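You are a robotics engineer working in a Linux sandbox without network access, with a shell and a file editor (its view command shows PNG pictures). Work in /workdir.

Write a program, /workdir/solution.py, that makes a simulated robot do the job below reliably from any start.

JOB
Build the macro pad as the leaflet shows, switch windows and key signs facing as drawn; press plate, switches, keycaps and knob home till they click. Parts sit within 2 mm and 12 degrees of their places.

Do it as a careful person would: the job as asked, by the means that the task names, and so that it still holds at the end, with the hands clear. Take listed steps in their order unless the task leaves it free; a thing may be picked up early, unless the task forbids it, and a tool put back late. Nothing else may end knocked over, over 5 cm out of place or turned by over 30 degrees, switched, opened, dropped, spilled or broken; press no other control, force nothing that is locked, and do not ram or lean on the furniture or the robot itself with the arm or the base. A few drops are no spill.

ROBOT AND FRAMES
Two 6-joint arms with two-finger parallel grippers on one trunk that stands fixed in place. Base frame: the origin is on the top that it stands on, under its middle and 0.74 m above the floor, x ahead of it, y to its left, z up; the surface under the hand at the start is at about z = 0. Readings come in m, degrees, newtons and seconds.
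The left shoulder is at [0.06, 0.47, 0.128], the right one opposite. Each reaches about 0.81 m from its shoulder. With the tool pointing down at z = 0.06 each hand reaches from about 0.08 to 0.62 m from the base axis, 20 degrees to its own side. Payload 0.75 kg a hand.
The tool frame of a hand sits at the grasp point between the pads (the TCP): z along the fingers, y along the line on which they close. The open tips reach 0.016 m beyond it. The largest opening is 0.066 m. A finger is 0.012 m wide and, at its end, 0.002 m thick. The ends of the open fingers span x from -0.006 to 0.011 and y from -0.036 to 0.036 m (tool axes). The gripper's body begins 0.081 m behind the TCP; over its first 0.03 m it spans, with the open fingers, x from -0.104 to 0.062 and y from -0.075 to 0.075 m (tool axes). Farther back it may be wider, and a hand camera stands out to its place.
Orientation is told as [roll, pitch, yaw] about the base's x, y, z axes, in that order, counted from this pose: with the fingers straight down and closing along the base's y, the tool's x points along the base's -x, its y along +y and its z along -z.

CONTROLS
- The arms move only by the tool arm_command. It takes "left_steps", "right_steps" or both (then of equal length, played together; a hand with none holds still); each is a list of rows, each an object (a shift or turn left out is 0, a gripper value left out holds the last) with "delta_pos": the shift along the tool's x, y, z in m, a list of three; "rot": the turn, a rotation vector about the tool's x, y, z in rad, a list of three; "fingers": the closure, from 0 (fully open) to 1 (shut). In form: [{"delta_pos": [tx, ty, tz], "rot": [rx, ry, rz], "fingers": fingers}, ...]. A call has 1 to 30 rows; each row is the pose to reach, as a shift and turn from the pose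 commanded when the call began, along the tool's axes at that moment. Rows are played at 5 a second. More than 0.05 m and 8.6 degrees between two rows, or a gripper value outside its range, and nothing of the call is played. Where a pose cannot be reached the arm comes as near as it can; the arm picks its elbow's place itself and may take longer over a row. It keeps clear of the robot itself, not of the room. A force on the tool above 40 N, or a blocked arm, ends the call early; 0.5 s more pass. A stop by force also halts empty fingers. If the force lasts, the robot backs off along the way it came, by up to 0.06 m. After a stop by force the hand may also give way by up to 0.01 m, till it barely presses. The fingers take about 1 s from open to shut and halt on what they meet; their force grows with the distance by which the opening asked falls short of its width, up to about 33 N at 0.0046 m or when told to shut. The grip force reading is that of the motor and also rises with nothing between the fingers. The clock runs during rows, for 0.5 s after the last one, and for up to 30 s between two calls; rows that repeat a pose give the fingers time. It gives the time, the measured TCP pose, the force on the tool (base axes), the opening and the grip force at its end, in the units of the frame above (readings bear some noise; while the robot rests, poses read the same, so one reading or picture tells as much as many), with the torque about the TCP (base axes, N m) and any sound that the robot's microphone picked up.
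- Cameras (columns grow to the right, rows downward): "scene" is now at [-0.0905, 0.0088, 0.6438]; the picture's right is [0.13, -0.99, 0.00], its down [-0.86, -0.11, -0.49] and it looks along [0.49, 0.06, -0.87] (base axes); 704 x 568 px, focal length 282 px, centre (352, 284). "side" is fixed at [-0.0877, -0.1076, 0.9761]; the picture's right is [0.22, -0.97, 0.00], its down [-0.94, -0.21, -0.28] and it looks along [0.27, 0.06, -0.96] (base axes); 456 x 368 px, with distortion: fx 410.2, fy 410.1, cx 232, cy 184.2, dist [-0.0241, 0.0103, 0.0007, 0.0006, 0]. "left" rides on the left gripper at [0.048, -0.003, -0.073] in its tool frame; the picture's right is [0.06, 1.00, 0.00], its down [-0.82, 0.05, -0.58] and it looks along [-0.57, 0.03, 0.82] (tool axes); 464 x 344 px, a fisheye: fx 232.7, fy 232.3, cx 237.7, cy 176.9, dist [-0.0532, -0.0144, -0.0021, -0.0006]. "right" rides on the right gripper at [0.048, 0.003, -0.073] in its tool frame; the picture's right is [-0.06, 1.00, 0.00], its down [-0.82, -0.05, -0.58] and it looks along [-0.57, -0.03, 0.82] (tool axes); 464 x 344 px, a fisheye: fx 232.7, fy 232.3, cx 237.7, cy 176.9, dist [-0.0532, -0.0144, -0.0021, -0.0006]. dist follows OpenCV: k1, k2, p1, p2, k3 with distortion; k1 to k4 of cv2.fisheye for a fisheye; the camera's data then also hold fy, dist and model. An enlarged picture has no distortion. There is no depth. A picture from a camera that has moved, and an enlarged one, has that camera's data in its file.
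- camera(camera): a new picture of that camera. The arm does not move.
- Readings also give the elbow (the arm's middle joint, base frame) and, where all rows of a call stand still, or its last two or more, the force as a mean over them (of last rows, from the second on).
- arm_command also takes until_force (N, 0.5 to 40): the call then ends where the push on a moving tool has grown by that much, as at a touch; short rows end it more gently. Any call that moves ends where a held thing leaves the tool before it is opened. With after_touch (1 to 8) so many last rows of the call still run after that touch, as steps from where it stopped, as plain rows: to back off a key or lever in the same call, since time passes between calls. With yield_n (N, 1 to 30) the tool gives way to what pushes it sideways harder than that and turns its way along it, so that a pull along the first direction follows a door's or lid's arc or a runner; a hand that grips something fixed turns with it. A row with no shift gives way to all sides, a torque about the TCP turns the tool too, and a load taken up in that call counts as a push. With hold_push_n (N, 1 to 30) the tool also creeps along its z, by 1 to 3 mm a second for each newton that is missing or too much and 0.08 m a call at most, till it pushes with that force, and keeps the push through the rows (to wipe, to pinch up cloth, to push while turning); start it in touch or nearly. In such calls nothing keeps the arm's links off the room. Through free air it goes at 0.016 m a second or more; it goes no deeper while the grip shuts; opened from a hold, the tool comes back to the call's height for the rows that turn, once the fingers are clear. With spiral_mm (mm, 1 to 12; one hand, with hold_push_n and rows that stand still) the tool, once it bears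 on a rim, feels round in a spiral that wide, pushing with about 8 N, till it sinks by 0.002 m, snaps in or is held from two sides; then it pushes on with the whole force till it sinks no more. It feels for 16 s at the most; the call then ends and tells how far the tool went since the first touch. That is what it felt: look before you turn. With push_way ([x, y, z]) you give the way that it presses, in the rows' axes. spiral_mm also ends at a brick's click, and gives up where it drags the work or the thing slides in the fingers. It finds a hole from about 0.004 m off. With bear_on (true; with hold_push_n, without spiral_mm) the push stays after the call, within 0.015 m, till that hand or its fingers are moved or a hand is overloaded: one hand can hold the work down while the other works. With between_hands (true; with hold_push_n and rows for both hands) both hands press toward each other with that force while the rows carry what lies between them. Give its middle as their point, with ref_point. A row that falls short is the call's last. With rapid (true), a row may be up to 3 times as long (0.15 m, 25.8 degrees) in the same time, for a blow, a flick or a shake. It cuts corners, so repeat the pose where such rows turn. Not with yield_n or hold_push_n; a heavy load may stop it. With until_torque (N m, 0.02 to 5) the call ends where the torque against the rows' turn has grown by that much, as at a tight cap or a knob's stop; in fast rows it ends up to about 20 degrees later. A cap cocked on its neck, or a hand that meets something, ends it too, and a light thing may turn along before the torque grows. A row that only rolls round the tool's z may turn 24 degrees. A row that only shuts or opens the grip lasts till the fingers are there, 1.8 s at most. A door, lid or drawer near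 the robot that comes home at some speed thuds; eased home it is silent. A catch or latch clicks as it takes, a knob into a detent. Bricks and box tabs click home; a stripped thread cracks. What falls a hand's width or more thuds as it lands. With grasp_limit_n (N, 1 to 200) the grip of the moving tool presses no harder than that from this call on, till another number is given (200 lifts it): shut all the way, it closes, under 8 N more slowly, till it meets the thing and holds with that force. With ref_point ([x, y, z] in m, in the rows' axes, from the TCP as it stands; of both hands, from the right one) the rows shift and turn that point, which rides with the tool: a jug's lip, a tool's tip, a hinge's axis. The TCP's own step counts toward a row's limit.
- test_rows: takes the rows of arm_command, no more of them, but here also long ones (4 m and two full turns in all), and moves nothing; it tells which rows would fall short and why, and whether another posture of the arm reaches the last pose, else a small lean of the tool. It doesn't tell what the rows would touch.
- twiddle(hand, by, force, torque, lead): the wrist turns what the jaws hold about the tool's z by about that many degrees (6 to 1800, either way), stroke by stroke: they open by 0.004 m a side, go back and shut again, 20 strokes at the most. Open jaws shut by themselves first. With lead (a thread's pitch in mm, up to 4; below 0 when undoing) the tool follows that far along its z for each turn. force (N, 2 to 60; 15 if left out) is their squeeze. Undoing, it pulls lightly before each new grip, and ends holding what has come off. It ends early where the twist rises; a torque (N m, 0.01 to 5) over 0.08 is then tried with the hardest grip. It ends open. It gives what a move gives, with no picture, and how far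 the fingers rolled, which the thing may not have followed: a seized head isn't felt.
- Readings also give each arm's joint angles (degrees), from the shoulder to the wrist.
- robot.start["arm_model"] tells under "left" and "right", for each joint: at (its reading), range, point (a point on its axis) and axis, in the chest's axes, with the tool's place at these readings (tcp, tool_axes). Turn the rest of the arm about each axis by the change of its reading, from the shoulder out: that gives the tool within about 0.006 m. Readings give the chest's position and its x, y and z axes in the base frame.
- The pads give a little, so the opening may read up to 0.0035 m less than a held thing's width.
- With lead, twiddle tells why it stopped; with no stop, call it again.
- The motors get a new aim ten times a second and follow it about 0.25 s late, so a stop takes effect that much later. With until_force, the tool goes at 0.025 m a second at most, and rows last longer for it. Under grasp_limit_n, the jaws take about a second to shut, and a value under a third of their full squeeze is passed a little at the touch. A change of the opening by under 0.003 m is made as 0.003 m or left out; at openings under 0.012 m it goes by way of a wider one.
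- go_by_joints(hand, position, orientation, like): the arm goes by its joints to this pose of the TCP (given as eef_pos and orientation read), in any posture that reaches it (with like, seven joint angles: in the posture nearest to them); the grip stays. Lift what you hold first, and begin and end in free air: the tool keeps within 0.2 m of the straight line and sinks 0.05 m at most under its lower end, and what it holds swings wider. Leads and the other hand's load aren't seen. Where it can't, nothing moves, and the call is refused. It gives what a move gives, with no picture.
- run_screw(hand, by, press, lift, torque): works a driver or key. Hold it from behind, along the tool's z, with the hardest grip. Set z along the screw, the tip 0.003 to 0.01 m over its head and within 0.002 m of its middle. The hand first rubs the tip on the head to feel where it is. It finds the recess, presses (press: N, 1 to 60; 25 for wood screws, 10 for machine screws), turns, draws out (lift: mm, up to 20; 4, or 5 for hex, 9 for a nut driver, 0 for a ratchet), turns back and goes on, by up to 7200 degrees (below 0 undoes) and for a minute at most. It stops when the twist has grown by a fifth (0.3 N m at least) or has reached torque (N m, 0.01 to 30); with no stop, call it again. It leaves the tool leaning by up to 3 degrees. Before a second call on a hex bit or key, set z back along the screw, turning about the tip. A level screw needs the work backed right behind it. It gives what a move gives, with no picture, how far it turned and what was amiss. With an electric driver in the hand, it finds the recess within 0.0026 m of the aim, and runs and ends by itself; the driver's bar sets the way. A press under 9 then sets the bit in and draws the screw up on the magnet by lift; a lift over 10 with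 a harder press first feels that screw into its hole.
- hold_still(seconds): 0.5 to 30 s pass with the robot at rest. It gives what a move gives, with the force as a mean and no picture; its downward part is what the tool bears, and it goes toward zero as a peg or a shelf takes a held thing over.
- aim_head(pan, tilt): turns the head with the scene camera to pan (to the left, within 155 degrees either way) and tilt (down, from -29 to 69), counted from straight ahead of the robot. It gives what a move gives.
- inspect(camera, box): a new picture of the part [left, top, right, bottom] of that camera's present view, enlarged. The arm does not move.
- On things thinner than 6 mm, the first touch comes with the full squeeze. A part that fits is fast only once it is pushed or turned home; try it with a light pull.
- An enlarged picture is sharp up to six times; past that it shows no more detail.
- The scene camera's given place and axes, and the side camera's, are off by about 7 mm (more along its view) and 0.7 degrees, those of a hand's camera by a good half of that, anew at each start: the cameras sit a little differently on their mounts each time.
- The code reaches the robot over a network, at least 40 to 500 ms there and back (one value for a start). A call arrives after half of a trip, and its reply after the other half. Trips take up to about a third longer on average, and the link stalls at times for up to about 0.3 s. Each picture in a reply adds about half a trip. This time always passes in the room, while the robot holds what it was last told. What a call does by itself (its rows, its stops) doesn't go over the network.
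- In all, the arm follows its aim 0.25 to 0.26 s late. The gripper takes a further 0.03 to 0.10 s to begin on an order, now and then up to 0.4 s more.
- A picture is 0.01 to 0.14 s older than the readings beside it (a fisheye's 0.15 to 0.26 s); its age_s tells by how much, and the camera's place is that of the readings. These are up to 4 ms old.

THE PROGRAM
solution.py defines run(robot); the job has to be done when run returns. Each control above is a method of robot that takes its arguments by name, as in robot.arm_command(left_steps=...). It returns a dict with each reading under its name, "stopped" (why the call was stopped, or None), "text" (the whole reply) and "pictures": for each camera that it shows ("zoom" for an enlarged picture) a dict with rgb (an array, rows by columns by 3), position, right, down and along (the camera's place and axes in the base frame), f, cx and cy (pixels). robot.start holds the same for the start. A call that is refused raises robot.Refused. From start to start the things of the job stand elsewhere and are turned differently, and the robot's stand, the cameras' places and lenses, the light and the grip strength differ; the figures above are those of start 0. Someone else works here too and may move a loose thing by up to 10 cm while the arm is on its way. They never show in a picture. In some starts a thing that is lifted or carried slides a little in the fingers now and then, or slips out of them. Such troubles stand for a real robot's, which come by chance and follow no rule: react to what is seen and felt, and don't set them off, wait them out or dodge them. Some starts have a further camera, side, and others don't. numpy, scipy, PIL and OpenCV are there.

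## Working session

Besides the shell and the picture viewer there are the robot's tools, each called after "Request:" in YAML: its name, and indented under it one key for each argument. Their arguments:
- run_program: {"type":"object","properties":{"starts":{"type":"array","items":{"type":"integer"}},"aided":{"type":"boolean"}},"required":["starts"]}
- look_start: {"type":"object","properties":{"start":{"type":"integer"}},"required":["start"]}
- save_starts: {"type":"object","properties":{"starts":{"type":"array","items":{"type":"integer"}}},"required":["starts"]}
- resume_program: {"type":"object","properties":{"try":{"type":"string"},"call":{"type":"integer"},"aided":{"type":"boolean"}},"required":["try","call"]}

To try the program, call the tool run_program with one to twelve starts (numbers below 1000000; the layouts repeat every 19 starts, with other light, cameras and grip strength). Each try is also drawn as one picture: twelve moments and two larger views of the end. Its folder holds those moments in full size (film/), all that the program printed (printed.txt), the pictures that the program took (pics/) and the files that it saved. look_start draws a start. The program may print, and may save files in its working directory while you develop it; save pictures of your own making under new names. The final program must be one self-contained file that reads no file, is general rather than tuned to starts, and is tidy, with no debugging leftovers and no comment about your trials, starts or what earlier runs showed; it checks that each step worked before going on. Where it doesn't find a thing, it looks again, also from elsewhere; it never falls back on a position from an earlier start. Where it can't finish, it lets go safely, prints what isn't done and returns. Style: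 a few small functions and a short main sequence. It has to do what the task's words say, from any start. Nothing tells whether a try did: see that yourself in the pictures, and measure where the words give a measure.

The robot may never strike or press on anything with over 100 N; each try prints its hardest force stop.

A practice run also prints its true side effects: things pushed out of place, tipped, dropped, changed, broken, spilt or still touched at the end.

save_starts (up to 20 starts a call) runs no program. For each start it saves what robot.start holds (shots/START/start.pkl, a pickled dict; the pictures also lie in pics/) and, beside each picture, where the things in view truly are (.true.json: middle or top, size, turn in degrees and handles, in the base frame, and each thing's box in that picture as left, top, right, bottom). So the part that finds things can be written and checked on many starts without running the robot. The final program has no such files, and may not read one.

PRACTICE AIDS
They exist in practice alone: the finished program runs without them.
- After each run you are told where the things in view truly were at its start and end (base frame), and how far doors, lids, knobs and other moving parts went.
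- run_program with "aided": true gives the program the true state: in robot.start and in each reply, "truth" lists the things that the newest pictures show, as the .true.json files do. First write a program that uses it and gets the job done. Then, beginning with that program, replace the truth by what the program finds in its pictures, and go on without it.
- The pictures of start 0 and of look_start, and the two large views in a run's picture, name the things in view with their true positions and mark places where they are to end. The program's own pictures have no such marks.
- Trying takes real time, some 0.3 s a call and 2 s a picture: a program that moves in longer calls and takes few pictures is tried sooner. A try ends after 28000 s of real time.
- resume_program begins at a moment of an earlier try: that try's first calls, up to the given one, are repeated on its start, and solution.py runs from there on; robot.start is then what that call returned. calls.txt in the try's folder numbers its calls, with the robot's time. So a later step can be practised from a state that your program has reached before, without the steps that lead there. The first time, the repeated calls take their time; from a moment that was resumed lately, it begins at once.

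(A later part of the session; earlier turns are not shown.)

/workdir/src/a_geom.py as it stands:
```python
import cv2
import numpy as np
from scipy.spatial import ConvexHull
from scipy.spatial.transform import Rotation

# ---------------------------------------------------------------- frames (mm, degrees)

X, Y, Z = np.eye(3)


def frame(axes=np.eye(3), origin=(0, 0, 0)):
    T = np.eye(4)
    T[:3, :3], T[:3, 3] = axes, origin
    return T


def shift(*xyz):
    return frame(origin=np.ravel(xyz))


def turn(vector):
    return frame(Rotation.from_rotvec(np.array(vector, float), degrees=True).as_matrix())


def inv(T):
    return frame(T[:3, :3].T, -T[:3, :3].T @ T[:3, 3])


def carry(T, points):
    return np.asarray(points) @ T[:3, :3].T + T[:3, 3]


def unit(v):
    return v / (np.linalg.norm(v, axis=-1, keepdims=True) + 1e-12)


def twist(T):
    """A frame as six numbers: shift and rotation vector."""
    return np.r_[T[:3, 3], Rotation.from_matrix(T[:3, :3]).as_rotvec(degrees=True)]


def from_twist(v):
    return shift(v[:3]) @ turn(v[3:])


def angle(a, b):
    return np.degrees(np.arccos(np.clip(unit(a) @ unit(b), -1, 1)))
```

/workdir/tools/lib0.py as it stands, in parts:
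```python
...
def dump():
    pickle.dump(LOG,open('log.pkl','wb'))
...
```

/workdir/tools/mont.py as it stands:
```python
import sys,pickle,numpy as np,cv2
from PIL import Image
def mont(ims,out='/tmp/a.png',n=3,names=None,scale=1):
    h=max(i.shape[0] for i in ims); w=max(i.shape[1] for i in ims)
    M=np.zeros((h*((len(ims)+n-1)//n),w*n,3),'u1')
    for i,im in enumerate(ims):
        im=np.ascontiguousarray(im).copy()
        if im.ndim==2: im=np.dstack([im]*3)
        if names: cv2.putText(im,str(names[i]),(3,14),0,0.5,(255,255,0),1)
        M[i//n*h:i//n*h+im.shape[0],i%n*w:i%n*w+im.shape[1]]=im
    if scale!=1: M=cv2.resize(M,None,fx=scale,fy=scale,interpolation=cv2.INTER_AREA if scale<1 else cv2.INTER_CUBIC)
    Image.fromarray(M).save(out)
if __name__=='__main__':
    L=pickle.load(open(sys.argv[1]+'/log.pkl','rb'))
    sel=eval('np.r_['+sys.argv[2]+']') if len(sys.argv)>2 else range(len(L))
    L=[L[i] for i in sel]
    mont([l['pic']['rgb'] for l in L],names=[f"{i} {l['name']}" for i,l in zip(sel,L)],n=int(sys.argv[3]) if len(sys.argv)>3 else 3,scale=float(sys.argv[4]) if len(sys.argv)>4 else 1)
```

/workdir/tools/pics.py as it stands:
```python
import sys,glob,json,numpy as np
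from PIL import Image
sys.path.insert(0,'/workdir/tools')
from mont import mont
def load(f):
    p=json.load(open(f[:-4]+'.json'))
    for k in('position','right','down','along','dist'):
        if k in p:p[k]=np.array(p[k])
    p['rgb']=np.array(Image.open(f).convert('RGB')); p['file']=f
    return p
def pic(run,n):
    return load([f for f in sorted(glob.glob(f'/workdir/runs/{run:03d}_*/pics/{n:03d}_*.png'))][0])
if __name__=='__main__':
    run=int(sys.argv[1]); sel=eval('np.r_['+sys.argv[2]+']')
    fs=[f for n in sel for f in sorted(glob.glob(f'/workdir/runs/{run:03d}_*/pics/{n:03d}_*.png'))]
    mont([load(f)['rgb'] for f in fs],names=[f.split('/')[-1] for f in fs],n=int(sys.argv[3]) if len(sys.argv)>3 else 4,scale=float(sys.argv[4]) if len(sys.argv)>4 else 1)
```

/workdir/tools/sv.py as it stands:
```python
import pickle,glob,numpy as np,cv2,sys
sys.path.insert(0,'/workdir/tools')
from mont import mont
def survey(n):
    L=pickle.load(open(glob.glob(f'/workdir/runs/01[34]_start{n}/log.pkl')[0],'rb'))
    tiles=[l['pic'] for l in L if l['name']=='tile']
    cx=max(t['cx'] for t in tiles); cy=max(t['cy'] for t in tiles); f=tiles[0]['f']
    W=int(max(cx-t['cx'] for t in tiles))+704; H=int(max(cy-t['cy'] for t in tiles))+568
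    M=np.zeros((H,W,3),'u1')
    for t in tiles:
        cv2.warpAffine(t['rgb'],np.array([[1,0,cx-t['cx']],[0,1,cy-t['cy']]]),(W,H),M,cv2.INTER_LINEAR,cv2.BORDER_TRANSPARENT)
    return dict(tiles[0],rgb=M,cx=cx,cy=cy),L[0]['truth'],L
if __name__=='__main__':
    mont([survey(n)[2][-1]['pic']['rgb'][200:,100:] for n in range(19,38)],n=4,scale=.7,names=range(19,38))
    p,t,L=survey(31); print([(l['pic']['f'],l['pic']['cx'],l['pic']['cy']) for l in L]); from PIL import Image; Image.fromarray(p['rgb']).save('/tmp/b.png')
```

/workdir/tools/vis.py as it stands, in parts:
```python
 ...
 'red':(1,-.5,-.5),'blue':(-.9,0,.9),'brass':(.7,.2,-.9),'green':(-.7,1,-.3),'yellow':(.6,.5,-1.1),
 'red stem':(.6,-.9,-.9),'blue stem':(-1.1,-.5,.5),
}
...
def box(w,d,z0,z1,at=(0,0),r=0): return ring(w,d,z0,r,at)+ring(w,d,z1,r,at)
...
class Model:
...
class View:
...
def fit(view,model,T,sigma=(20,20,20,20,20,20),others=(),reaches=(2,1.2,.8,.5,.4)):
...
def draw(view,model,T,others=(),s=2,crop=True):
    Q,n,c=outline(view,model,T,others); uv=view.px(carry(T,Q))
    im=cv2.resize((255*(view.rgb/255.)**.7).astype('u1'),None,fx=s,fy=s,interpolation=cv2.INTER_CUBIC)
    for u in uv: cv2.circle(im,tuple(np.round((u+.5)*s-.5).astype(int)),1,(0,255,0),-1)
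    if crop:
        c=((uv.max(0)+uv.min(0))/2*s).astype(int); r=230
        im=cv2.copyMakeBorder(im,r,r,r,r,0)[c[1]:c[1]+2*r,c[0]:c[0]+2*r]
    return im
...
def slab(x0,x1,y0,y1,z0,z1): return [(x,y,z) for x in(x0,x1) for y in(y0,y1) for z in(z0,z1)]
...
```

View /tmp/a.png

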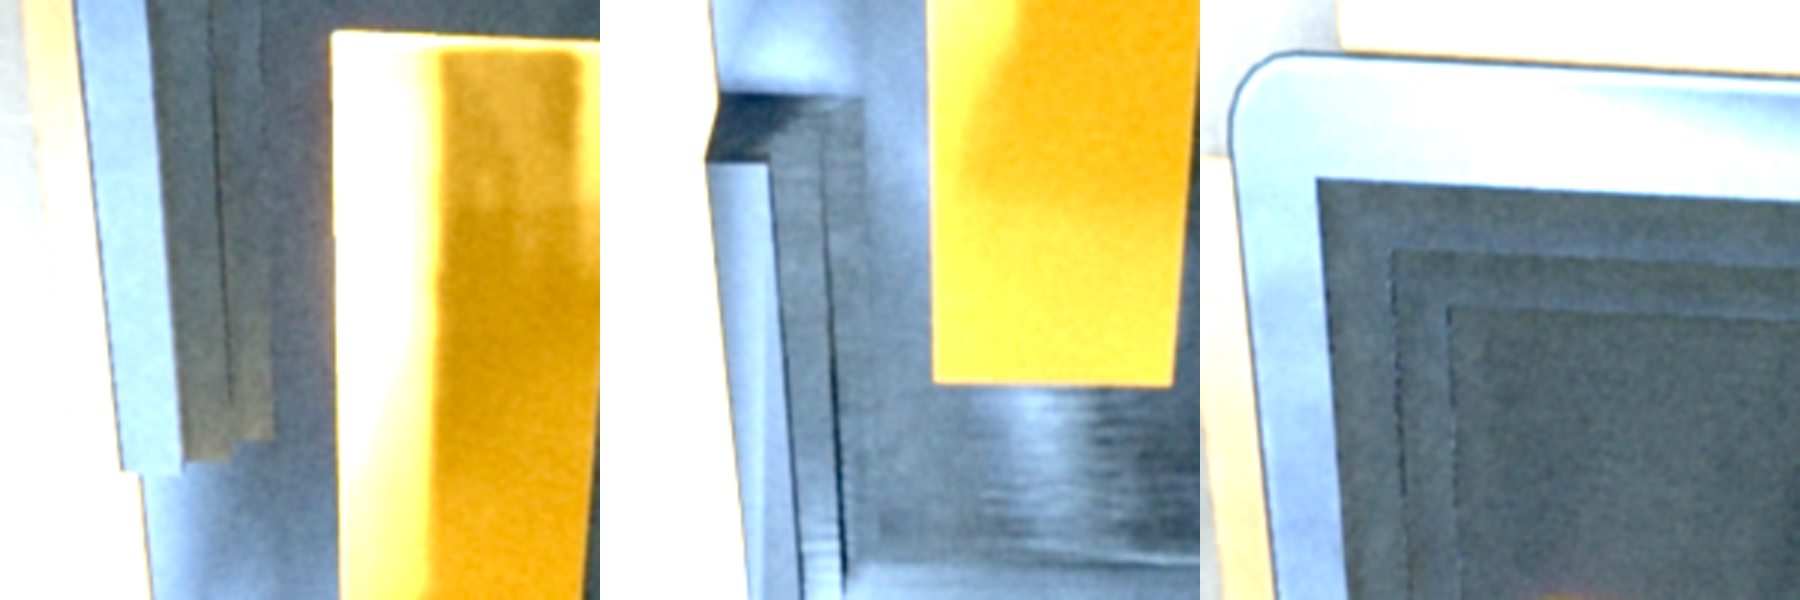

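```bash
cd /workdir && export OMP_NUM_THREADS=1 && cat > /tmp/m.py <<'E'
src=open('tools/vis.py').read().replace(" 'red stem'"," 'wood':(.8,.4,-.1),'rim':(-.5,-.35,-.1),'mat':(-.2,-.17,-.1),'black':(-.8,-.8,-.8),'red stem'")
exec(src)
from sv import survey
from PIL import Image
np.set_printoptions(precision=1,suppress=True,linewidth=170)
def build(k,p):
    g=type('o',(),p)
    S=[]
    for s in(-1,1):
        R=np.array(box(g.W,g.D,0,g.H,r=g.r)); R=R[R[:,0]*s>0].tolist()
        S+=[('rim',R+slab(s*g.w/2,s*g.w/2,-g.D/2,g.D/2,0,g.H))]
        S+=[('black',slab(s*(g.w/2-.05),s*g.w/2+s*.5,-g.d/2,g.d/2,0,g.H-.05)),('black',slab(s*71,s*g.w/2,-g.d/2,g.d/2,0,g.H-5))]
        for t in(-1,1):
            S+=[('rim',slab(s*g.n,s*g.w/2,t*g.d/2,t*g.D/2,0,g.H)),('black',slab(s*(g.n+.05),s*g.w/2,t*(g.d/2-.05),t*(g.d/2+.5),0,g.H-.05))]
        S+=[('wood',slab(-g.rl,g.rl,s*g.ry0,s*g.ry1,0,g.rh)),('wood',slab(s*g.rx0,s*g.rx1,-g.rs,g.rs,0,g.rh))]
    S+=[('black',box(g.W-8,g.D-.2,0,g.f)),('brass',box(g.iw,g.id,0,g.ih)),('brass',slab(g.b0,g.b1,-g.D/2-g.bt,-g.D/2+1,g.bz0,g.bz1))]
    if k=='jig':
        S+=[('mat',slab(-g.mx,g.mx,g.my0,g.my1,-g.mh,-.01))]+[('black',slab(g.k0,g.k1,y-g.kw,y+g.kw,0,g.kh)) for y in(g.ky0,g.ky1)]
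        S+=[('wood',slab(x-g.ew,x+g.ew,g.e0,g.e1,0,g.eh)) for x in(g.ex0,g.ex1)]
    return Model(S,step=2.5 if k=='jig' else 1.2)
par=dict(W=170,D=63.5,H=21,r=5,w=157,d=51,n=15,rl=78,ry0=32.3,ry1=38.3,rh=6,rx0=85.3,rx1=91.3,rs=25,f=8,iw=100,id=24,ih=9,b0=-70,b1=-34,bt=.8,bz0=10,bz1=18,
 mx=290,my0=-100,my1=130,mh=10,k0=116,k1=270,ky0=60,ky1=104,kw=5.5,kh=5,ex0=-240,ex1=-150,ew=3,e0=-50,e1=-18,eh=7)
data=[]
for n in(19,23,24,28,31,36):
    p,t,L=survey(n); v=View(p); c=1000*np.array(t[1]['centre'])
    T=inv(v.T)@shift(c[0]-60,c[1]-195,10)@turn(-90*Z)
    T,q,_,_=fit(v,build('jig',par),T,sigma=(20,20,20,2,2,2),reaches=(18,10,6,3,2,1.5)); print(n,q,twist(v.T@T)); data.append([v,'jig',T])
for n in(7,8,13,14,20,21):
    v=View(pic(7,n)); T=inv(v.T)@shift(290,50,10)@turn(-90*Z)
    T,q,_,_=fit(v,build('case',par),T,reaches=(12,8,5,3,2,1)); print(n,q,twist(v.T@T)); data.append([v,'case',T])
import pickle; pickle.dump((par,[d[2] for d in data]),open('/tmp/jig.pkl','wb'))
mont([draw(d[0],build('case',par),d[2],s=1,crop=False) for d in data[6:]]+[draw(d[0],build('case',par),d[2],s=1) for d in data[:2]],n=4)
E
python /tmp/m.py
```

```text
19 0.692328475642895 [242.1  -5.6   8.9  -0.3  -0.2 -89.9]
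23 0.6828085097515096 [293.  101.3  22.3   0.6  -0.6 -89.9]
24 0.689981853541654 [296.7  -7.4   9.8   0.1  -0.3 -90.6]
28 0.6938283795206445 [284.6  49.6  17.4   0.3  -0.3 -89.8]
31 0.7206985654307997 [284.4  -1.4   1.5  -0.1   0.3 -90.4]
36 0.6416600977870472 [194.4  42.8   0.3  -0.3  -0.3 -90.8]
7 0.573657351632168 [285.7  50.2   4.5  -0.8   0.3 -88.9]
8 0.5795012794234162 [285.8  49.    4.6  -0.6   0.6 -89.1]
13 0.28948503902537565 [292.2  53.1  -2.1   3.7   7.1 -86.3]
14 0.37883343775781314 [290.5  51.8   3.9  -1.6  -0.1 -89. ]
20 0.621224931451163 [286.8  52.8   1.   -0.1   2.  -88.6]
21 0.5674538694060693 [287.   46.3   2.4  -1.5   0.6 -88.6]
```

View /tmp/a.png

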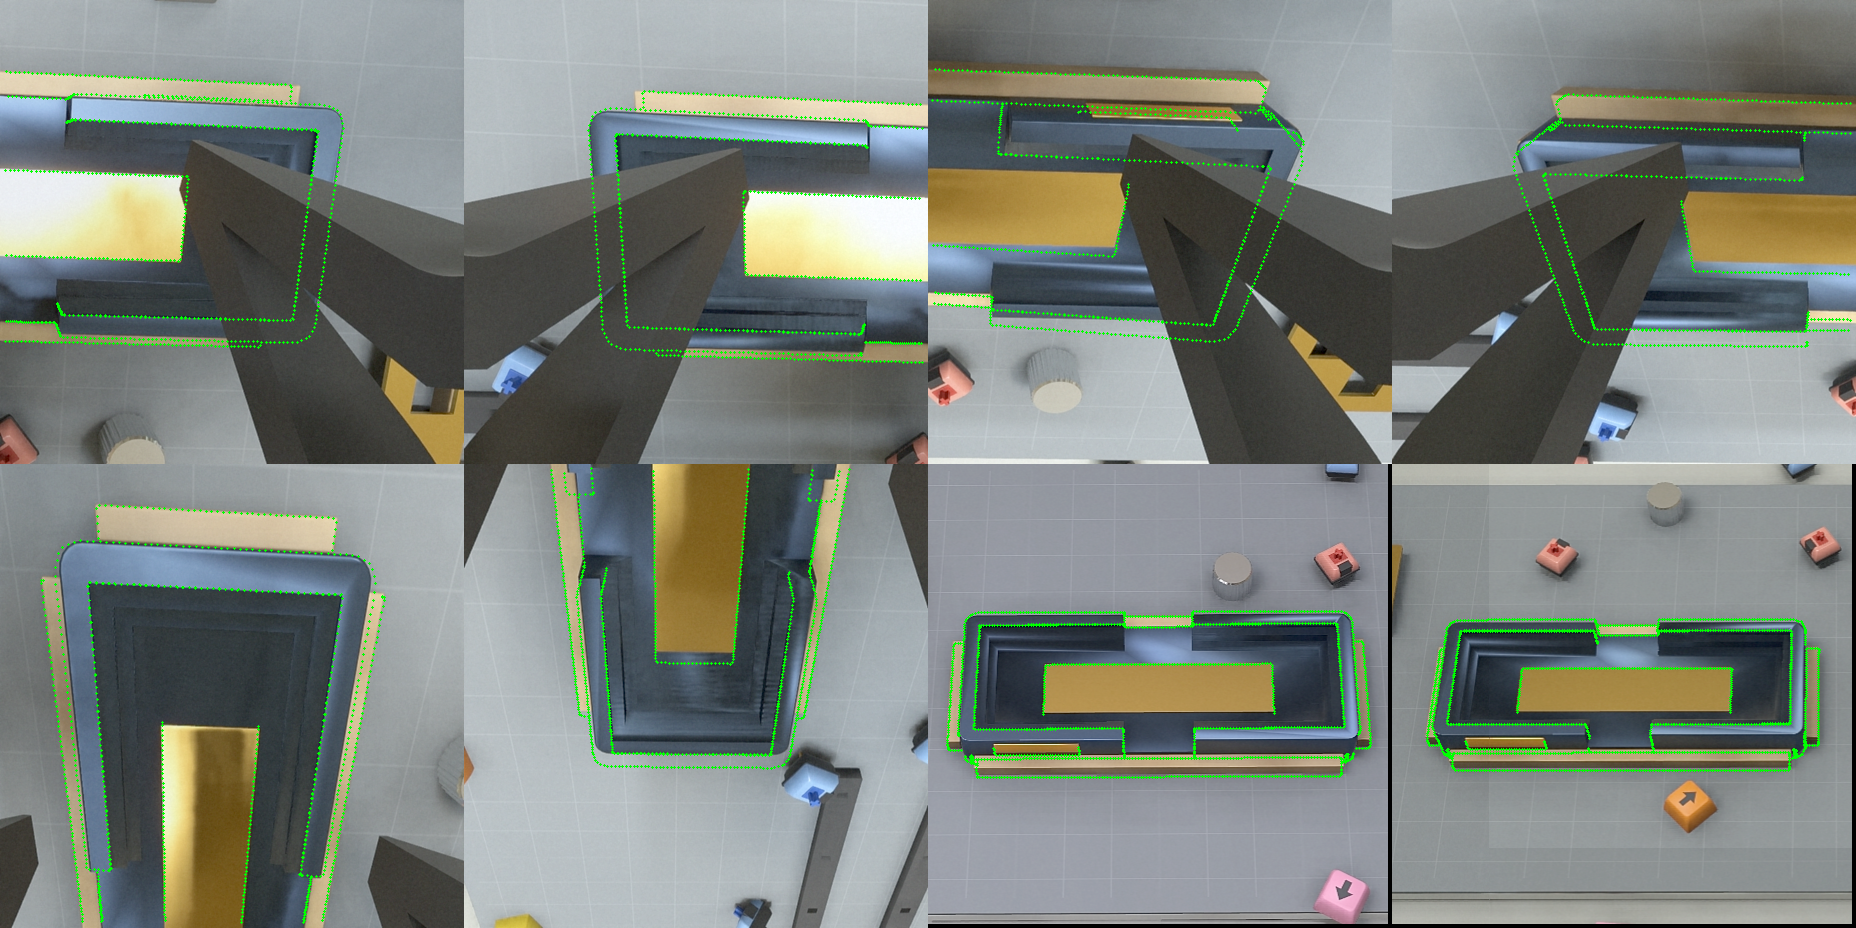

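```bash
cd /workdir && cat > src/b_model.py <<'E'

# ---------------------------------------------------------------- solid models

COLOURS = {
    "none": (.62, .63, .63), "mat": (.47, .50, .55), "wood": (.95, .78, .55), "brass": (.80, .58, .17),
    "rim": (.22, .28, .38), "black": (.12, .12, .12), "light": (.98, .98, .95), "board": (.12, .42, .22),
    "steel": (.60, .58, .53), "red top": (.98, .48, .42), "blue top": (.42, .62, .98),
    "red stem": (.70, .15, .13), "blue stem": (.12, .28, .72), "white": (.98, .98, .95),
    "green": (.20, .62, .26), "teal": (.12, .66, .68), "purple": (.47, .22, .72), "red": (.78, .16, .16),
    "yellow": (.95, .80, .15), "orange": (.98, .50, .15), "pink": (.98, .55, .78)}
COLOURS.update({name + " shade": np.multiply(rgb, .6) for name, rgb in COLOURS.items()})
TINT = np.sqrt(np.array(list(COLOURS.values()), "f4"))


class Model:
    """A union of convex solids, each given by a colour's name and its corners."""

    def __init__(self, solids, step=.5):
        planes, points, ways = [], [], []
        for _, corners in solids:
            hull = ConvexHull(corners)
            planes.append(np.unique(hull.equations.round(5), axis=0))
            folds = (hull.equations[:, None, :3] * hull.equations[hull.neighbors, :3]).sum(2) < .9995
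            for i, k in zip(*np.nonzero(folds & (hull.neighbors > np.arange(len(folds))[:, None]))):
                a, b = hull.points[np.delete(hull.simplices[i], k)]
                n = max(1, int(np.linalg.norm(b - a) / step))
                points.append(np.linspace(a, b, 2 * n + 1)[1::2])
                ways.append(np.tile(unit(b - a), (n, 1)))
        self.solids, self.points, self.ways = solids, np.vstack(points), np.vstack(ways)
        self.planes = [p.astype("f4") for p in planes]
        self.labels = [list(COLOURS).index(name) for name, _ in solids]
        self.corners = np.vstack([corners for _, corners in solids])
        self.middle = (self.corners.min(0) + self.corners.max(0)) / 2

    def cast(self, origins, rays):
        """How far along each ray the model is met, and with which colour."""
        depth, label = np.full(len(rays), np.inf, "f4"), np.zeros(len(rays), int)
        origins, rays = np.atleast_2d(origins).T.astype("f4"), rays.T.astype("f4")
        for planes, colour in zip(self.planes, self.labels):
            slope = planes[:, :3] @ rays + 1e-12
            t = -(planes[:, :3] @ origins + planes[:, 3:]) / slope
            enter, leave = np.where(slope < 0, t, 0).max(0), np.where(slope > 0, t, 1e9).min(0)
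            hit = (enter < leave) & (enter < depth)
            depth[hit], label[hit] = enter[hit], colour
        return depth, label


def slab(xs, ys, zs):
    return [(x, y, z) for x in xs for y in ys for z in zs]


def box(width, depth, *zs, r=0):
    """Corners of a centred rectangle, rounded by r, at the heights zs."""
    return [(sx * (width / 2 - r * a), sy * (depth / 2 - r * b), z) for z in zs
            for sx in (-1, 1) for sy in (-1, 1) for a, b in ((0, 1), (.293, .293), (1, 0))]


def disc(size, *zs, at=(0, 0), n=12):
    return [(at[0] + size / 2 * np.cos(a), at[1] + size / 2 * np.sin(a), z)
            for a in np.arange(n) * 2 * np.pi / n for z in zs]


def placed(solids, T):
    return [(name, carry(T, corners)) for name, corners in solids]
E
cat > src/c_see.py <<'E'

# ---------------------------------------------------------------- fitting models to pictures


class View:
    """An undistorted picture. Poses in it are counted from the camera."""

    def __init__(self, picture):
        axes = Rotation.from_matrix(np.c_[picture["right"], picture["down"], picture["along"]])
        self.pose = frame(axes.as_matrix(), 1000 * np.array(picture["position"]))
        self.f, self.centre = picture["f"], np.array([picture["cx"], picture["cy"]]) - .5
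        self.size = np.array(picture["rgb"].shape[1::-1])
        self.soft = cv2.GaussianBlur(np.sqrt(picture["rgb"].astype("f4") / 255), (0, 0), 1)

    def pixels(self, points):
        return self.f * points[..., :2] / points[..., 2:] + self.centre

    def rays(self, uv):
        return np.concatenate([(uv - self.centre) / self.f, np.ones_like(uv[..., :1])], -1)

    def trace(self, things, uv):
        """Depth and colour of the nearest of the (model, pose) pairs at these pixels."""
        depth, label = zip(*(model.cast(inv(T)[:3, 3], self.rays(uv) @ T[:3, :3]) for model, T in things))
        return np.min(depth, 0), np.choose(np.argmin(depth, 0), label)

    def outline(self, model, T, others=()):
        """Visible model points where the colour changes, with the normal and the change there."""
        P = carry(T, model.points)
        uv = self.pixels(P)
        normal = unit(self.pixels(P + .01 * model.ways @ T[:3, :3].T) - uv)[:, ::-1] * [-1, 1]
        things = [(model, T), *others]
        k = np.flatnonzero((P[:, 2] > 5) & (uv > 4).all(1) & (uv < self.size - 5).all(1))
        k = k[self.trace(things, uv[k])[0] > P[k, 2] - .15]
        (near_a, a), (near_b, b) = (self.trace(things, uv[k] + side * normal[k]) for side in (-.8, .8))
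        edge = (a != b) & (np.abs(np.minimum(near_a, near_b) / P[k, 2] - 1) < 10 / self.f)
        return model.points[k[edge]], normal[k[edge]], unit(TINT[b[edge]] - TINT[a[edge]])

    def edges(self, uv, normal, change, reach):
        """Distance along each normal to the best matching edge, and that edge's strength."""
        steps = np.arange(-reach - 2, reach + 3)
        line = (uv[:, None] + steps[:, None] * normal[:, None]).astype("f4")
        profile = cv2.remap(self.soft, line, None, cv2.INTER_LINEAR, borderMode=cv2.BORDER_REPLICATE)
        slope = (profile[:, 2:] - profile[:, :-2]) / 2
        match = np.maximum((slope * change[:, None]).sum(2), 0) + .15 * np.linalg.norm(slope, axis=2)
        a, b, c = match[:, :-2], match[:, 1:-1], match[:, 2:]
        peaks = b * ((b >= a) & (b >= c)) * np.exp(-(steps[2:-2] / reach) ** 2)
        best = np.arange(len(uv)), peaks.argmax(1)
        fine = np.clip((a - c)[best] / np.minimum(2 * (a - 2 * b + c)[best], -1e-9), -.5, .5)
        return steps[2:-2][best[1]] + fine, np.minimum(peaks[best] / .02, 1)

    def fit(self, model, T, others=(), reaches=(2, 1.2, .8, .5, .4), slack=(20, 20)):
        """Pull the outline onto the picture's edges; gives the pose and a score from 0 to 1."""
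        start, v, stiff = T, np.zeros(6), np.repeat(slack, 3) ** -2.
        for reach in reaches:
            points, normal, change = self.outline(model, T, others)
            if len(points) < 20:
                return T, 0
            reach = max(3, int(reach * self.f / T[2, 3]))
            uv = self.pixels(carry(T, points))
            distance, weight = self.edges(uv, normal, change, reach)

            def miss(v):
                return ((self.pixels(carry(start @ from_twist(v), points)) - uv) * normal).sum(1) - distance
            J = np.array([miss(v + e) - miss(v) for e in .01 * np.eye(6)]) / .01
            for spread in np.maximum(reach * np.array([.5, .35, .25, .2]), .6):
                r = miss(v)
                W = J * weight / (1 + (r / spread) ** 2) ** 2 / 4
                v = v - np.linalg.solve(W @ J.T + np.diag(stiff), W @ r + stiff * v)
            T = start @ from_twist(v)
        return T, np.mean(weight * np.exp(-miss(v) ** 2 / 2))

    def seek(self, model, guesses, reach, others=(), keep=3, **options):
        """Slide each guess over the picture by up to reach, and fit the best few."""
        grain = max(1, reach * self.f / guesses[0][2, 3] / 24)
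        small = cv2.resize(self.soft, None, fx=1 / grain, fy=1 / grain, interpolation=cv2.INTER_AREA)
        slope = np.stack(np.gradient(cv2.GaussianBlur(small, (0, 0), .8), axis=(1, 0)), 2)
        slope /= np.linalg.norm(slope, axis=(2, 3), keepdims=True) + .02
        slope = np.pad(slope.reshape(*small.shape[:2], 6), ((25, 25), (25, 25), (0, 0)))
        found = []
        for T in guesses:
            points, normal, change = self.outline(model, T, others)
            cells = np.round((self.pixels(carry(T, points)) + .5) / grain + .5).astype(int)
            match = np.zeros((49, 49))
            for (u, v), n, c in zip(cells, normal, change):
                match += slope[v:v + 49, u:u + 49] @ np.outer(n, c).ravel().astype("f4")
            v, u = np.unravel_index(match.argmax(), match.shape)
            found.append((match.max() / (len(points) + 20), shift(np.r_[u - 24, v - 24, 0] * grain * T[2, 3] / self.f) @ T))
        found.sort(key=lambda pair: -pair[0])
        return max((self.fit(model, T, others, **options) for _, T in found[:keep]), key=lambda pair: pair[1])
E
cat > tools/dev.py <<'E'
import sys,pickle,time,glob; sys.path.insert(0,'/workdir/tools')
for f in sorted(glob.glob('/workdir/src/*.py')): exec(compile(open(f).read(),f,'exec'))
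from pics import pic, load, mont
np.set_printoptions(precision=2,suppress=True,linewidth=170)
def draw(view,model,T,others=(),s=2,crop=230,more=()):
    im=cv2.resize((255*np.clip(view.soft,0,1)**1.4).astype('u1'),None,fx=s,fy=s,interpolation=cv2.INTER_CUBIC)
    for m,t,col in [*[(m,t,(255,0,255)) for m,t in more],(model,T,(0,255,0))]:
        Q,n,c=view.outline(m,t,[o for o in others if o[0] is not m]); uv=view.pixels(carry(t,Q))
        for u in uv:
            u=np.round((u+.5)*s-.5).astype(int); im[max(u[1],0):u[1]+2,max(u[0],0):u[0]+2]=col
    if crop:
        c=np.clip((view.pixels(carry(T,model.middle))*s).astype(int),0,view.size*s); r=crop
        im=cv2.copyMakeBorder(im,r,r,r,r,0)[c[1]:c[1]+2*r,c[0]:c[0]+2*r]
    return im
def tune(build,par,data,free,deltas=(.3,.15,.07)):
    """data: list of [view,key,T,others]"""
    def score(p,keep=False):
        tot=0; Ms={}
        for i,d in enumerate(data):
            if d[1] not in Ms: Ms[d[1]]=build(d[1],p)
            T,q=d[0].fit(Ms[d[1]],d[2],d[3] if len(d)>3 else (),reaches=(.5,)); tot+=q
            if keep:d[2]=T
        return tot/len(data)
    for dl in deltas:
        score(par,True); best=score(par)
        for k in free:
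            for s in(1,-1):
                moved=False
                for _ in range(5):
                    p=dict(par); p[k]=round(p[k]+s*dl,2); q=score(p)
                    if q>best+1e-4: best=q; par.update(p); moved=True
                    else: break
                if moved: break
        print(dl,round(best,3),{k:par[k] for k in free},flush=True)
    score(par,True)
E
cat > /tmp/m.py <<'E'
exec(open('tools/dev.py').read())
from sv import survey
def build(k,p):
    g=type('o',(),p)
    S=[]
    for s in(-1,1):
        R=np.array(box(g.W,g.D,0,g.H,r=g.r)); R=R[R[:,0]*s>0].tolist()
        S+=[('rim',R+slab([s*g.w/2],(-g.D/2,g.D/2),(0,g.H)))]
        S+=[('black',slab((s*(g.w/2-.05),s*g.w/2+s*.5),(-g.d/2,g.d/2),(0,g.H-.05)))]
        for t in(-1,1):
            S+=[('rim',slab((s*g.n,s*g.w/2),(t*g.d/2,t*g.D/2),(0,g.H))),('black',slab((s*(g.n+.05),s*g.w/2),(t*(g.d/2-.05),t*(g.d/2+.5)),(0,g.H-.05)))]
        S+=[('wood',slab((-g.rl,g.rl),(s*g.ry0,s*g.ry1),(0,g.rh))),('wood',slab((s*g.rx0,s*g.rx1),(-g.rs,g.rs),(0,g.rh)))]
    S+=[('black',box(g.W-8,g.D-.2,0,g.f)),('brass',box(g.iw,g.id,0,g.ih)),('brass',slab((g.b0,g.b1),(-g.D/2-g.bt,-g.D/2+1),(g.bz0,g.bz1)))]
    if k=='jig':
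        S+=[('mat',slab((-g.mx,g.mx),(g.my0,g.my1),(-g.mh,-.01)))]+[('black',slab((g.k0,g.k1),(y-g.kw,y+g.kw),(0,g.kh))) for y in(g.ky0,g.ky1)]
        S+=[('wood',slab((x-g.ew,x+g.ew),(g.e0,g.e1),(0,g.eh))) for x in(g.ex0,g.ex1)]
    return Model(S,step=3 if k=='jig' else 1.5)
par=dict(W=170,D=63.5,H=21,r=5,w=157,d=51,n=15,rl=78,ry0=32.3,ry1=38.3,rh=6,rx0=85.3,rx1=91.3,rs=25,f=8,iw=100,id=24,ih=9,b0=-70,b1=-34,bt=.8,bz0=10,bz1=18,
 mx=290,my0=-100,my1=130,mh=10,k0=116,k1=270,ky0=60,ky1=104,kw=5.5,kh=5,ex0=-240,ex1=-150,ew=3,e0=-50,e1=-18,eh=7)
data=[]
for n in(19,23,31):
    p,t,L=survey(n); v=View(p); c=1000*np.array(t[1]['centre'])
    T=inv(v.pose)@shift(c[0]-60,c[1]-195,10)@turn(-90*Z); t0=time.time()
    T,q=v.seek(build('jig',par),[T],25,reaches=(6,3,2,1.5)); print(n,q,twist(v.pose@T),time.time()-t0); data.append([v,'jig',T])
def fingers(w):
    return Model([('black',[(x,s*(w/2+y),0) for x in(-5.07,5.07) for y in(0,1.64)]+[(x,s*(w/2+y),-40) for x in(-18.4,12.4) for y in(3.7,20.9)]) for s in(-1,1)],step=.7)
cam=frame(Rotation.from_matrix(np.c_[[.06,1,0],[-.82,.05,-.58],[-.57,.03,.82]]).as_matrix(),[48,-3,-73])
F=fingers(66); TF=inv(cam)@shift(3.5,0,17)
for n in(7,8,13,14,20,21):
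    v=View(pic(7,n)); T=inv(v.pose)@shift(287,50,4)@turn(-89*Z); t0=time.time()
    if n<20: TF,q=v.fit(F,TF,reaches=(6,4,2,1),slack=(10,1))
    T,q=v.seek(build('case',par),[T],12,[(F,TF)],reaches=(3,2,1.5,1,.7)); print(n,q,twist(v.pose@T),time.time()-t0); data.append([v,'case',T,[(F,TF)]])
tune(build,par,data,'H W D w d n r rl ry0 ry1 rh rx0 rx1 rs f iw id ih b0 b1 bt bz0 bz1'.split(),(.6,.3,.15))
tune(build,par,data[:3],'mx my0 my1 k0 k1 ky0 ky1 kw kh ex0 ex1 ew e0 e1 eh'.split(),(1,.5))
mont([draw(d[0],build('case',par),d[2],d[3],s=1,crop=0) for d in data[3:]],n=3)
E
OMP_NUM_THREADS=1 python /tmp/m.py
```

```text
19 0.6794091872856047 [242.13  -5.59   8.86  -0.34  -0.24 -89.9 ] 0.11469244956970215
23 0.6723858324870609 [293.01 101.37  22.24   0.56  -0.57 -89.85] 0.11779093742370605
31 0.7149820206345335 [284.43  -1.38   1.55  -0.08   0.28 -90.43] 0.12782835960388184
7 0.6836269426111311 [285.71  50.21   4.56  -0.89   0.22 -88.91] 0.06687450408935547
8 0.6668863148538869 [285.76  48.99   4.62  -0.56   0.58 -89.06] 0.05994129180908203
13 0.5408134128380139 [289.82  51.01   5.15   3.64  -3.67 -88.57] 0.055573225021362305
14 0.33989990246631113 [285.84  52.06   4.25   0.36  -0.72 -88.16] 0.06387686729431152
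20 0.6075873592838141 [286.8   52.82   1.44  -0.64   1.46 -88.59] 0.06219983100891113
21 0.638169739566725 [286.81  50.86   4.01   0.32   2.72 -88.55] 0.06432247161865234
0.6 0.693 {'H': 21, 'W': 169.4, 'D': 62.3, 'w': 155.8, 'd': 51, 'n': 15, 'r': 4.4, 'rl': 78.6, 'ry0': 32.3, 'ry1': 38.3, 'rh': 6, 'rx0': 85.3, 'rx1': 91.3, 'rs': 24.4, 'f': 8, 'iw': 100, 'id': 24.6, 'ih': 9.6, 'b0': -70.6, 'b1': -34, 'bt': 0.8, 'bz0': 8.2, 'bz1': 15.6}
0.3 0.702 {'H': 21, 'W': 169.4, 'D': 62.3, 'w': 156.1, 'd': 51, 'n': 14.7, 'r': 4.4, 'rl': 78.6, 'ry0': 32.3, 'ry1': 38.3, 'rh': 6, 'rx0': 85.6, 'rx1': 91.6, 'rs': 24.4, 'f': 8.6, 'iw': 99.7, 'id': 24.6, 'ih': 9.6, 'b0': -70.6, 'b1': -34, 'bt': 0.8, 'bz0': 8.2, 'bz1': 15.3}
0.15 0.714 {'H': 20.85, 'W': 169.7, 'D': 62.15, 'w': 156.4, 'd': 51, 'n': 14.85, 'r': 4.4, 'rl': 78.75, 'ry0': 32.3, 'ry1': 38.3, 'rh': 5.85, 'rx0': 85.75, 'rx1': 91.6, 'rs': 24.4, 'f': 8.9, 'iw': 99.55, 'id': 24.45, 'ih': 9.6, 'b0': -70.6, 'b1': -34, 'bt': 0.8, 'bz0': 8.05, 'bz1': 15.3}
1 0.772 {'mx': 290, 'my0': -100, 'my1': 131, 'k0': 117, 'k1': 271, 'ky0': 60, 'ky1': 104, 'kw': 5.5, 'kh': 6, 'ex0': -240, 'ex1': -150, 'ew': 3, 'e0': -49, 'e1': -18, 'eh': 7}
0.5 0.783 {'mx': 290, 'my0': -100, 'my1': 131.5, 'k0': 117, 'k1': 270.5, 'ky0': 59.5, 'ky1': 104, 'kw': 5.5, 'kh': 6, 'ex0': -240, 'ex1': -150, 'ew': 3, 'e0': -48.5, 'e1': -17.5, 'eh': 6.5}
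```

```bash
cd /workdir && cat > /tmp/m.py <<'E'
exec(open('tools/dev.py').read())
from sv import survey
acc={}
for n in range(19,38):
    p,t,L=survey(n); v=View(p)
    for o in t:
        if 'keycap' in o['name'] and o['tilt']==0:
            c=o['name'].split()[0]; M=Model([(c,box(18,18,0,r=.9)+box(17.66,17.66,2.88,r=.94)+box(14.3,14.3,10.78,r=1.2))])
            T=inv(v.pose)@shift(1000*np.array(o['centre'])-5.5*Z)@turn(Z*o['yaw'])
            T,q=v.seek(M,[T],20,slack=(3,2),reaches=(2,1,1))
            if q>.6:
                xs,ys=np.meshgrid(np.arange(-8,8,.05),np.arange(8,-8,-.05)); uv=v.pixels(carry(T,np.stack([xs,ys,0*xs+10.78],-1))).astype('f4')
                acc.setdefault(c,[]).append(cv2.remap(p['rgb'],uv,None,cv2.INTER_CUBIC))
ims=[]
for c,a in acc.items():
    im=np.median(a,0).astype('u1'); print(c,len(a),im[40:60,150:170].mean((0,1))/255)
    for k in range(0,320,20): im[k,:8]=255; im[:8,k]=255; im[k::20,k]=(255,0,0); im[k,k::20]=(255,0,0)
    im[160,::4]=0; im[::4,160]=0
    ims.append(im)
mont(ims,n=3,scale=1.5)
E
OMP_NUM_THREADS=1 python /tmp/m.py
```

```text
white 6 [0.88 0.89 0.83]
green 17 [0.29 0.58 0.3 ]
teal 18 [0.17 0.58 0.55]
purple 18 [0.47 0.28 0.6 ]
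red 15 [0.67 0.2  0.17]
yellow 17 [0.86 0.76 0.24]
```

View /tmp/a.png

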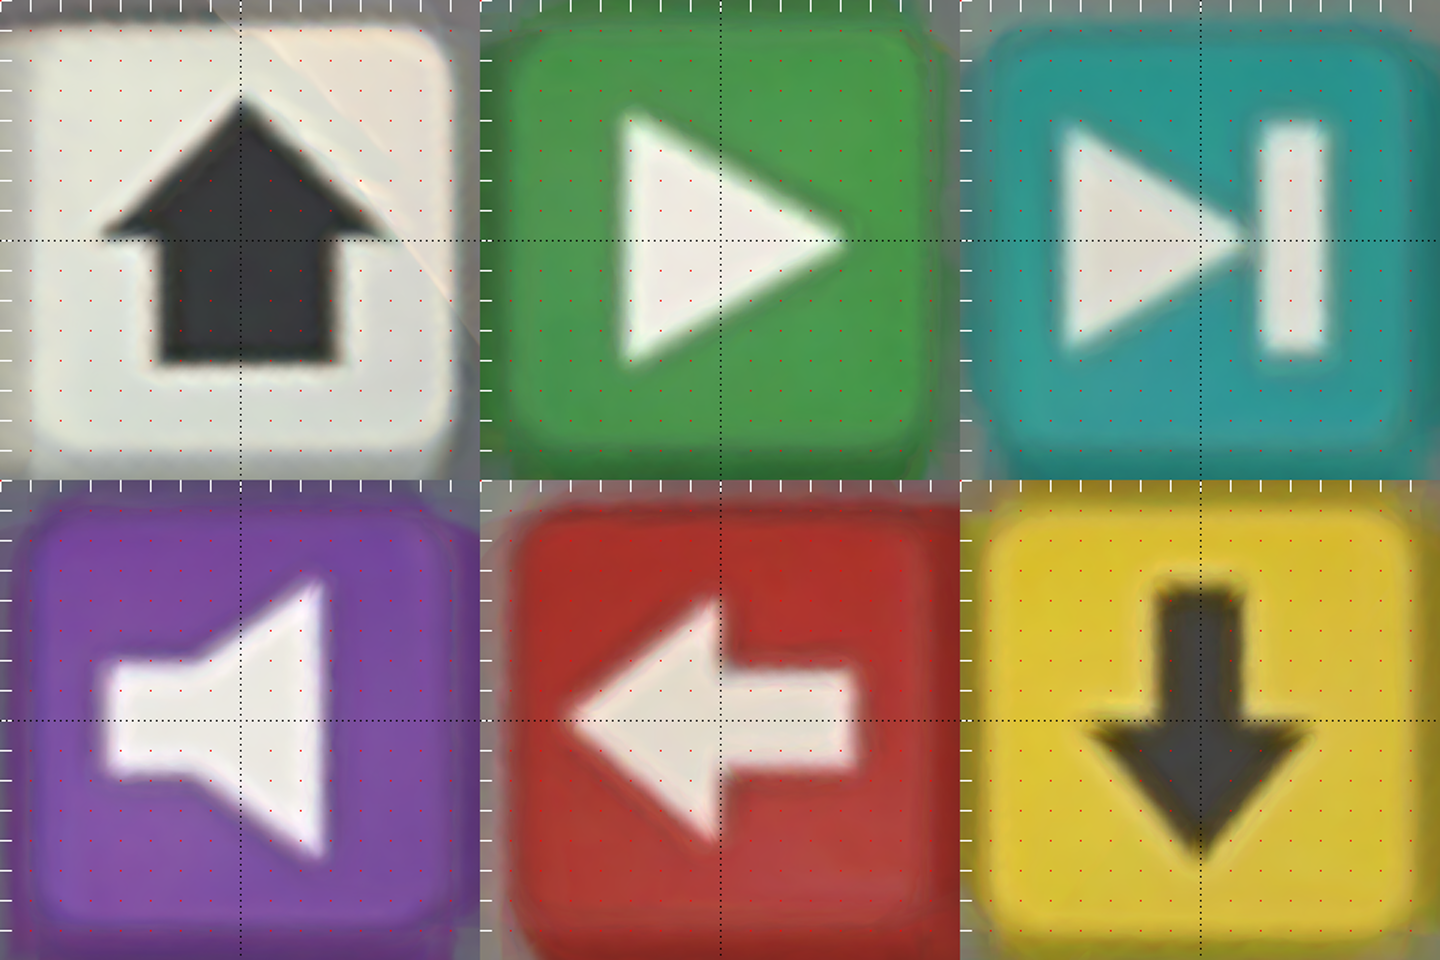

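```bash
cd /workdir && cat > src/d_parts.py <<'E'

# ---------------------------------------------------------------- the kit
# Pad frame: origin in the middle of the fitted plate's top face, x to the right, y to the back.

KEYS = dict(zip(["white", "green", "teal", "purple", "red", "orange", "yellow", "pink"], 19.05 * np.array(
    [(-3.25, -.5), (-2.25, -.5), (-1.25, -.5), (-.25, -.5), (1.25, -.5), (3.25, -.5), (2.25, -.5), (2.25, .5)])))
SHAFT = np.array([9.525, 12])
RIM, MAT, TABLE = 1.5, -19.5, -29.5
ARROW = [[(4.7, 0), (.2, 4), (.2, -4)], [(.3, 1.55), (.3, -1.55), (-4.6, 1.55), (-4.6, -1.55)]]
SIGNS = {
    "white": ("black", 0, [[(0, 4.7), (-4.7, .2), (4.7, .2)], [(-2.9, .3), (2.9, .3), (-2.9, -4.2), (2.9, -4.2)]]),
    "green": ("light", 0, [[(4.3, 0), (-3.2, 4.3), (-3.2, -4.3)]]),
    "teal": ("light", 0, [[(1.8, 0), (-4.5, 4), (-4.5, -4)], [(2.1, 3.9), (2.1, -3.9), (4.2, 3.9), (4.2, -3.9)]]),
    "purple": ("light", 0, [[(-4.4, 1.8), (-4.4, -1.8), (0, 1.8), (0, -1.8)],
                            [(-1.4, 1.8), (-1.4, -1.8), (2.7, 4.7), (2.7, -4.7)]]),
    "red": ("light", 180, ARROW), "orange": ("black", 0, ARROW),
    "yellow": ("black", -90, ARROW), "pink": ("black", 90, ARROW)}


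def case_solids():
    shell = np.array(box(169.4, 62.4, MAT, RIM, r=4.4))
    solids = [("black", box(161, 62.2, MAT, MAT + 8.9)), ("brass", box(99.6, 24.4, MAT, MAT + 9.6)),
              ("brass", slab((-70.6, -34), (-32, -30), (MAT + 8, MAT + 15.3)))]
    for s in (-1, 1):
        solids += [("rim", np.maximum(shell, [78.3, -99, -99]) * [s, 1, 1]),
                   ("black", slab((78.25 * s, 79 * s), (-25.4, 25.4), (MAT, RIM - .05))),
                   ("wood", slab((-78.7, 78.7), (32.3 * s, 38.3 * s), (MAT, MAT + 6))),
                   ("wood", slab((85.7 * s, 91.7 * s), (-24.4, 24.4), (MAT, MAT + 6)))]
        for t in (-1, 1):
            solids += [("rim", slab((15 * s, 78.3 * s), (25.4 * t, 31.2 * t), (MAT, RIM))),
                       ("black", slab((15.05 * s, 78.3 * s), (25.35 * t, 26 * t), (MAT, RIM - .05)))]
    return solids


def jig_solids():
    return case_solids() + [("mat", slab((-290, 290), (-100, 131.5), (TABLE, MAT)))] + [
        ("black", slab((117, 270.5), (y - 5.5, y + 5.5), (MAT, MAT + 6))) for y in (60, 104)] + [
        ("wood", slab((x - 3, x + 3), (-48.5, -17.5), (MAT, MAT + 6.5))) for x in (-240, -150)]


def board_solids():
    holes = [("black", disc(size, -1, .02, at=key + at, n=8)) for key in KEYS.values()
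             for size, at in ((4, (0, 0)), (3, (-3.81, 2.54)), (3, (2.54, 5.08)))]
    return holes + [("board", box(148, 42, -1.6, 0, r=1)), ("steel", disc(6, 0, 20, at=SHAFT)),
                    ("steel", np.array(box(12, 12, 0, 3)) + [*SHAFT, 0])]


def plate_solids():
    h, (x, y) = 7.15, KEYS["pink"]
    bars = np.sort([-78, 78, *(key[0] + side for key in list(KEYS.values())[:7] for side in (-h, h))])
    pieces = [((-78, 78), ys) for ys in ((-25, -y - h), (h - y, y - h), (y + h, 25))]
    pieces += [(xs, (y - h, y + h)) for xs in ((-78, x - h), (x + h, 78))]
    pieces += [(xs, (-y - h, h - y)) for xs in bars.reshape(-1, 2)]
    return [("brass", slab(xs, ys, (-1.5, 0))) for xs, ys in pieces] + [("black", disc(9, -1, .02, at=SHAFT))]


def switch_solids(colour):
    return [("black", box(15.6, 15.6, 0, .95, r=.5)),
            ("black", box(13.65, 13.65, 0, -3.1, r=.5) + box(12.13, 12.13, -5.07, r=.5)),
            ("black", disc(3.75, -5, -7.2, n=8) + disc(2.2, -8.07, n=8)),
            ("black", slab((-3.15, 3.15), (-3.58, -7.33), (1, 3.64)) + slab((-3.15, 3.15), (-3.58, -5.7), [6.17])),
            (colour + " top", box(14.65, 14.65, .95, r=.7) + box(14.1, 14.1, 3.64, r=.7) + box(11.08, 11.08, 6.07, r=.7)),
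            (colour + " stem", box(7, 5.47, 6, 6.37)), (colour + " stem", box(4, 1.2, 6, 10.3)),
            (colour + " stem", box(1.2, 4, 6, 10.3)),
            *(("brass", np.array(box(1.5, .4, -5, -8)) + pin) for pin in ((-3.81, 2.54, 0), (2.54, 5.08, 0)))]


def cap_solids(colour):
    ink, heading, shapes = SIGNS[colour]
    sign = [(ink, [(x, y, z) for x, y in shape for z in (10, 10.82)]) for shape in shapes]
    return placed(sign, turn(Z * heading)) + [
        (colour, box(18, 18, 0, r=.9) + box(17.66, 17.66, 2.88, r=.94) + box(14.3, 14.3, 10.78, r=1.2)),
        (colour + " shade", box(15.6, 15.6, -.02, 1)), (colour, disc(5.6, -.04, 1))]


def knob_solids():
    return [("steel shade", disc(17, 0, 14, n=24)), ("steel", disc(16, 13, 14.6, n=24)), ("black", disc(6.4, -.02, 1))]


def finger_solids(opening):
    """Both fingers, counted from the point midway between their tips, in the tool's axes."""
    return [("black", slab((-5.07, 5.07), s * (opening / 2 + np.array([0, 1.64])), [0])
             + slab((-18.4, 12.4), s * (opening / 2 + np.array([3.7, 20.9])), [-40])) for s in (-1, 1)]


SWITCHES = ["red switch", "blue switch"]
MODELS = {"jig": Model(jig_solids(), 3), "board": Model(board_solids(), 1.5), "plate": Model(plate_solids(), 1.5),
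          "knob": Model(knob_solids()), **{name: Model(switch_solids(name.split()[0])) for name in SWITCHES},
          **{colour + " cap": Model(cap_solids(colour)) for colour in KEYS}}
SMALL = list(MODELS)[3:]
E
cat > /tmp/m.py <<'E'
t0=__import__('time').time()
exec(open('tools/dev.py').read())
print(time.time()-t0)
from sv import survey
# rectified top views of all layouts in the jig frame, to see what stands where
ims=[]
Js={}
for n in range(19,38):
    p,t,L=survey(n); v=View(p); t0=time.time()
    T=inv(v.pose)@shift(240,50,29.5)@turn(-90*Z)
    T,q=v.seek(MODELS['jig'],[T],150,reaches=(12,6,3,2,1.5)); print(n,round(q,2),twist(v.pose@T),np.array(t[1]['centre'])*1000-[60,195,0],round(time.time()-t0,2)); Js[n]=T
    xs,ys=np.meshgrid(np.arange(-400,450,1.4),np.arange(290,-300,-1.4)); uv=v.pixels(carry(T,np.stack([xs,ys,0*xs+TABLE],-1))).astype('f4')
    ims.append(cv2.remap(cv2.GaussianBlur(p['rgb'],(0,0),1),uv,None,cv2.INTER_LINEAR))
pickle.dump(Js,open('/tmp/J.pkl','wb'))
mont(ims[:12],n=3,names=range(19,38))
E
OMP_NUM_THREADS=1 python /tmp/m.py
```

```text
0.5877070426940918
19 0.77 [241.98  -5.32  28.45  -0.87   0.2  -89.92] [240.   0.  18.] 0.1
20 0.78 [274.29  38.32  30.15  -1.72   0.4  -89.92] [290.  50.  18.] 0.09
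21 0.76 [249.72  58.48  18.14   0.28   0.77 -90.21] [240.  50.  18.] 0.09
22 0.78 [237.72  -4.43  17.49  -0.84   0.23 -90.16] [240.   0.  18.] 0.09
23 0.76 [292.54 101.54  41.82   0.1   -0.16 -89.84] [290. 100.  18.] 0.08
24 0.77 [296.43  -7.14  29.29  -0.43   0.05 -90.63] [290.   0.  18.] 0.1
25 0.75 [286.96 101.71  30.4   -0.43   0.82 -90.63] [290. 100.  18.] 0.09
26 0.77 [284.67  46.46  37.52  -0.5    0.31 -90.45] [290.  50.  18.] 0.1
27 0.78 [278.04  49.47  27.6   -0.29   1.21 -89.88] [290.  50.  18.] 0.09
28 0.76 [284.29  49.79  37.12  -0.23   0.1  -89.86] [290.  50.  18.] 0.09
29 0.78 [224.73  -3.26  35.56  -0.82   0.83 -90.29] [240.   0.  18.] 0.09
30 0.77 [241.19   8.18  19.25  -0.71   0.58 -89.63] [240.   0.  18.] 0.12
31 0.78 [284.36  -1.28  21.13  -0.56   0.67 -90.44] [290.   0.  18.] 0.1
32 0.77 [239.97   5.46  20.17   0.21   1.03 -89.97] [240.   0.  18.] 0.08
33 0.75 [285.73  57.84  29.21  -0.25   0.84 -90.3 ] [290.  50.  18.] 0.09
34 0.76 [290.15  -5.09  16.89  -0.63   0.19 -89.8 ] [290.   0.  18.] 0.1
35 0.76 [288.12  54.98  34.36   0.12   0.78 -90.33] [290.  50.  18.] 0.08
36 0.73 [194.32  43.22  19.73  -0.89   0.15 -90.79] [190.  50.  18.] 0.1
37 0.75 [280.51  44.29  33.55  -0.83   0.37 -89.72] [290.  50.  18.] 0.1
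```

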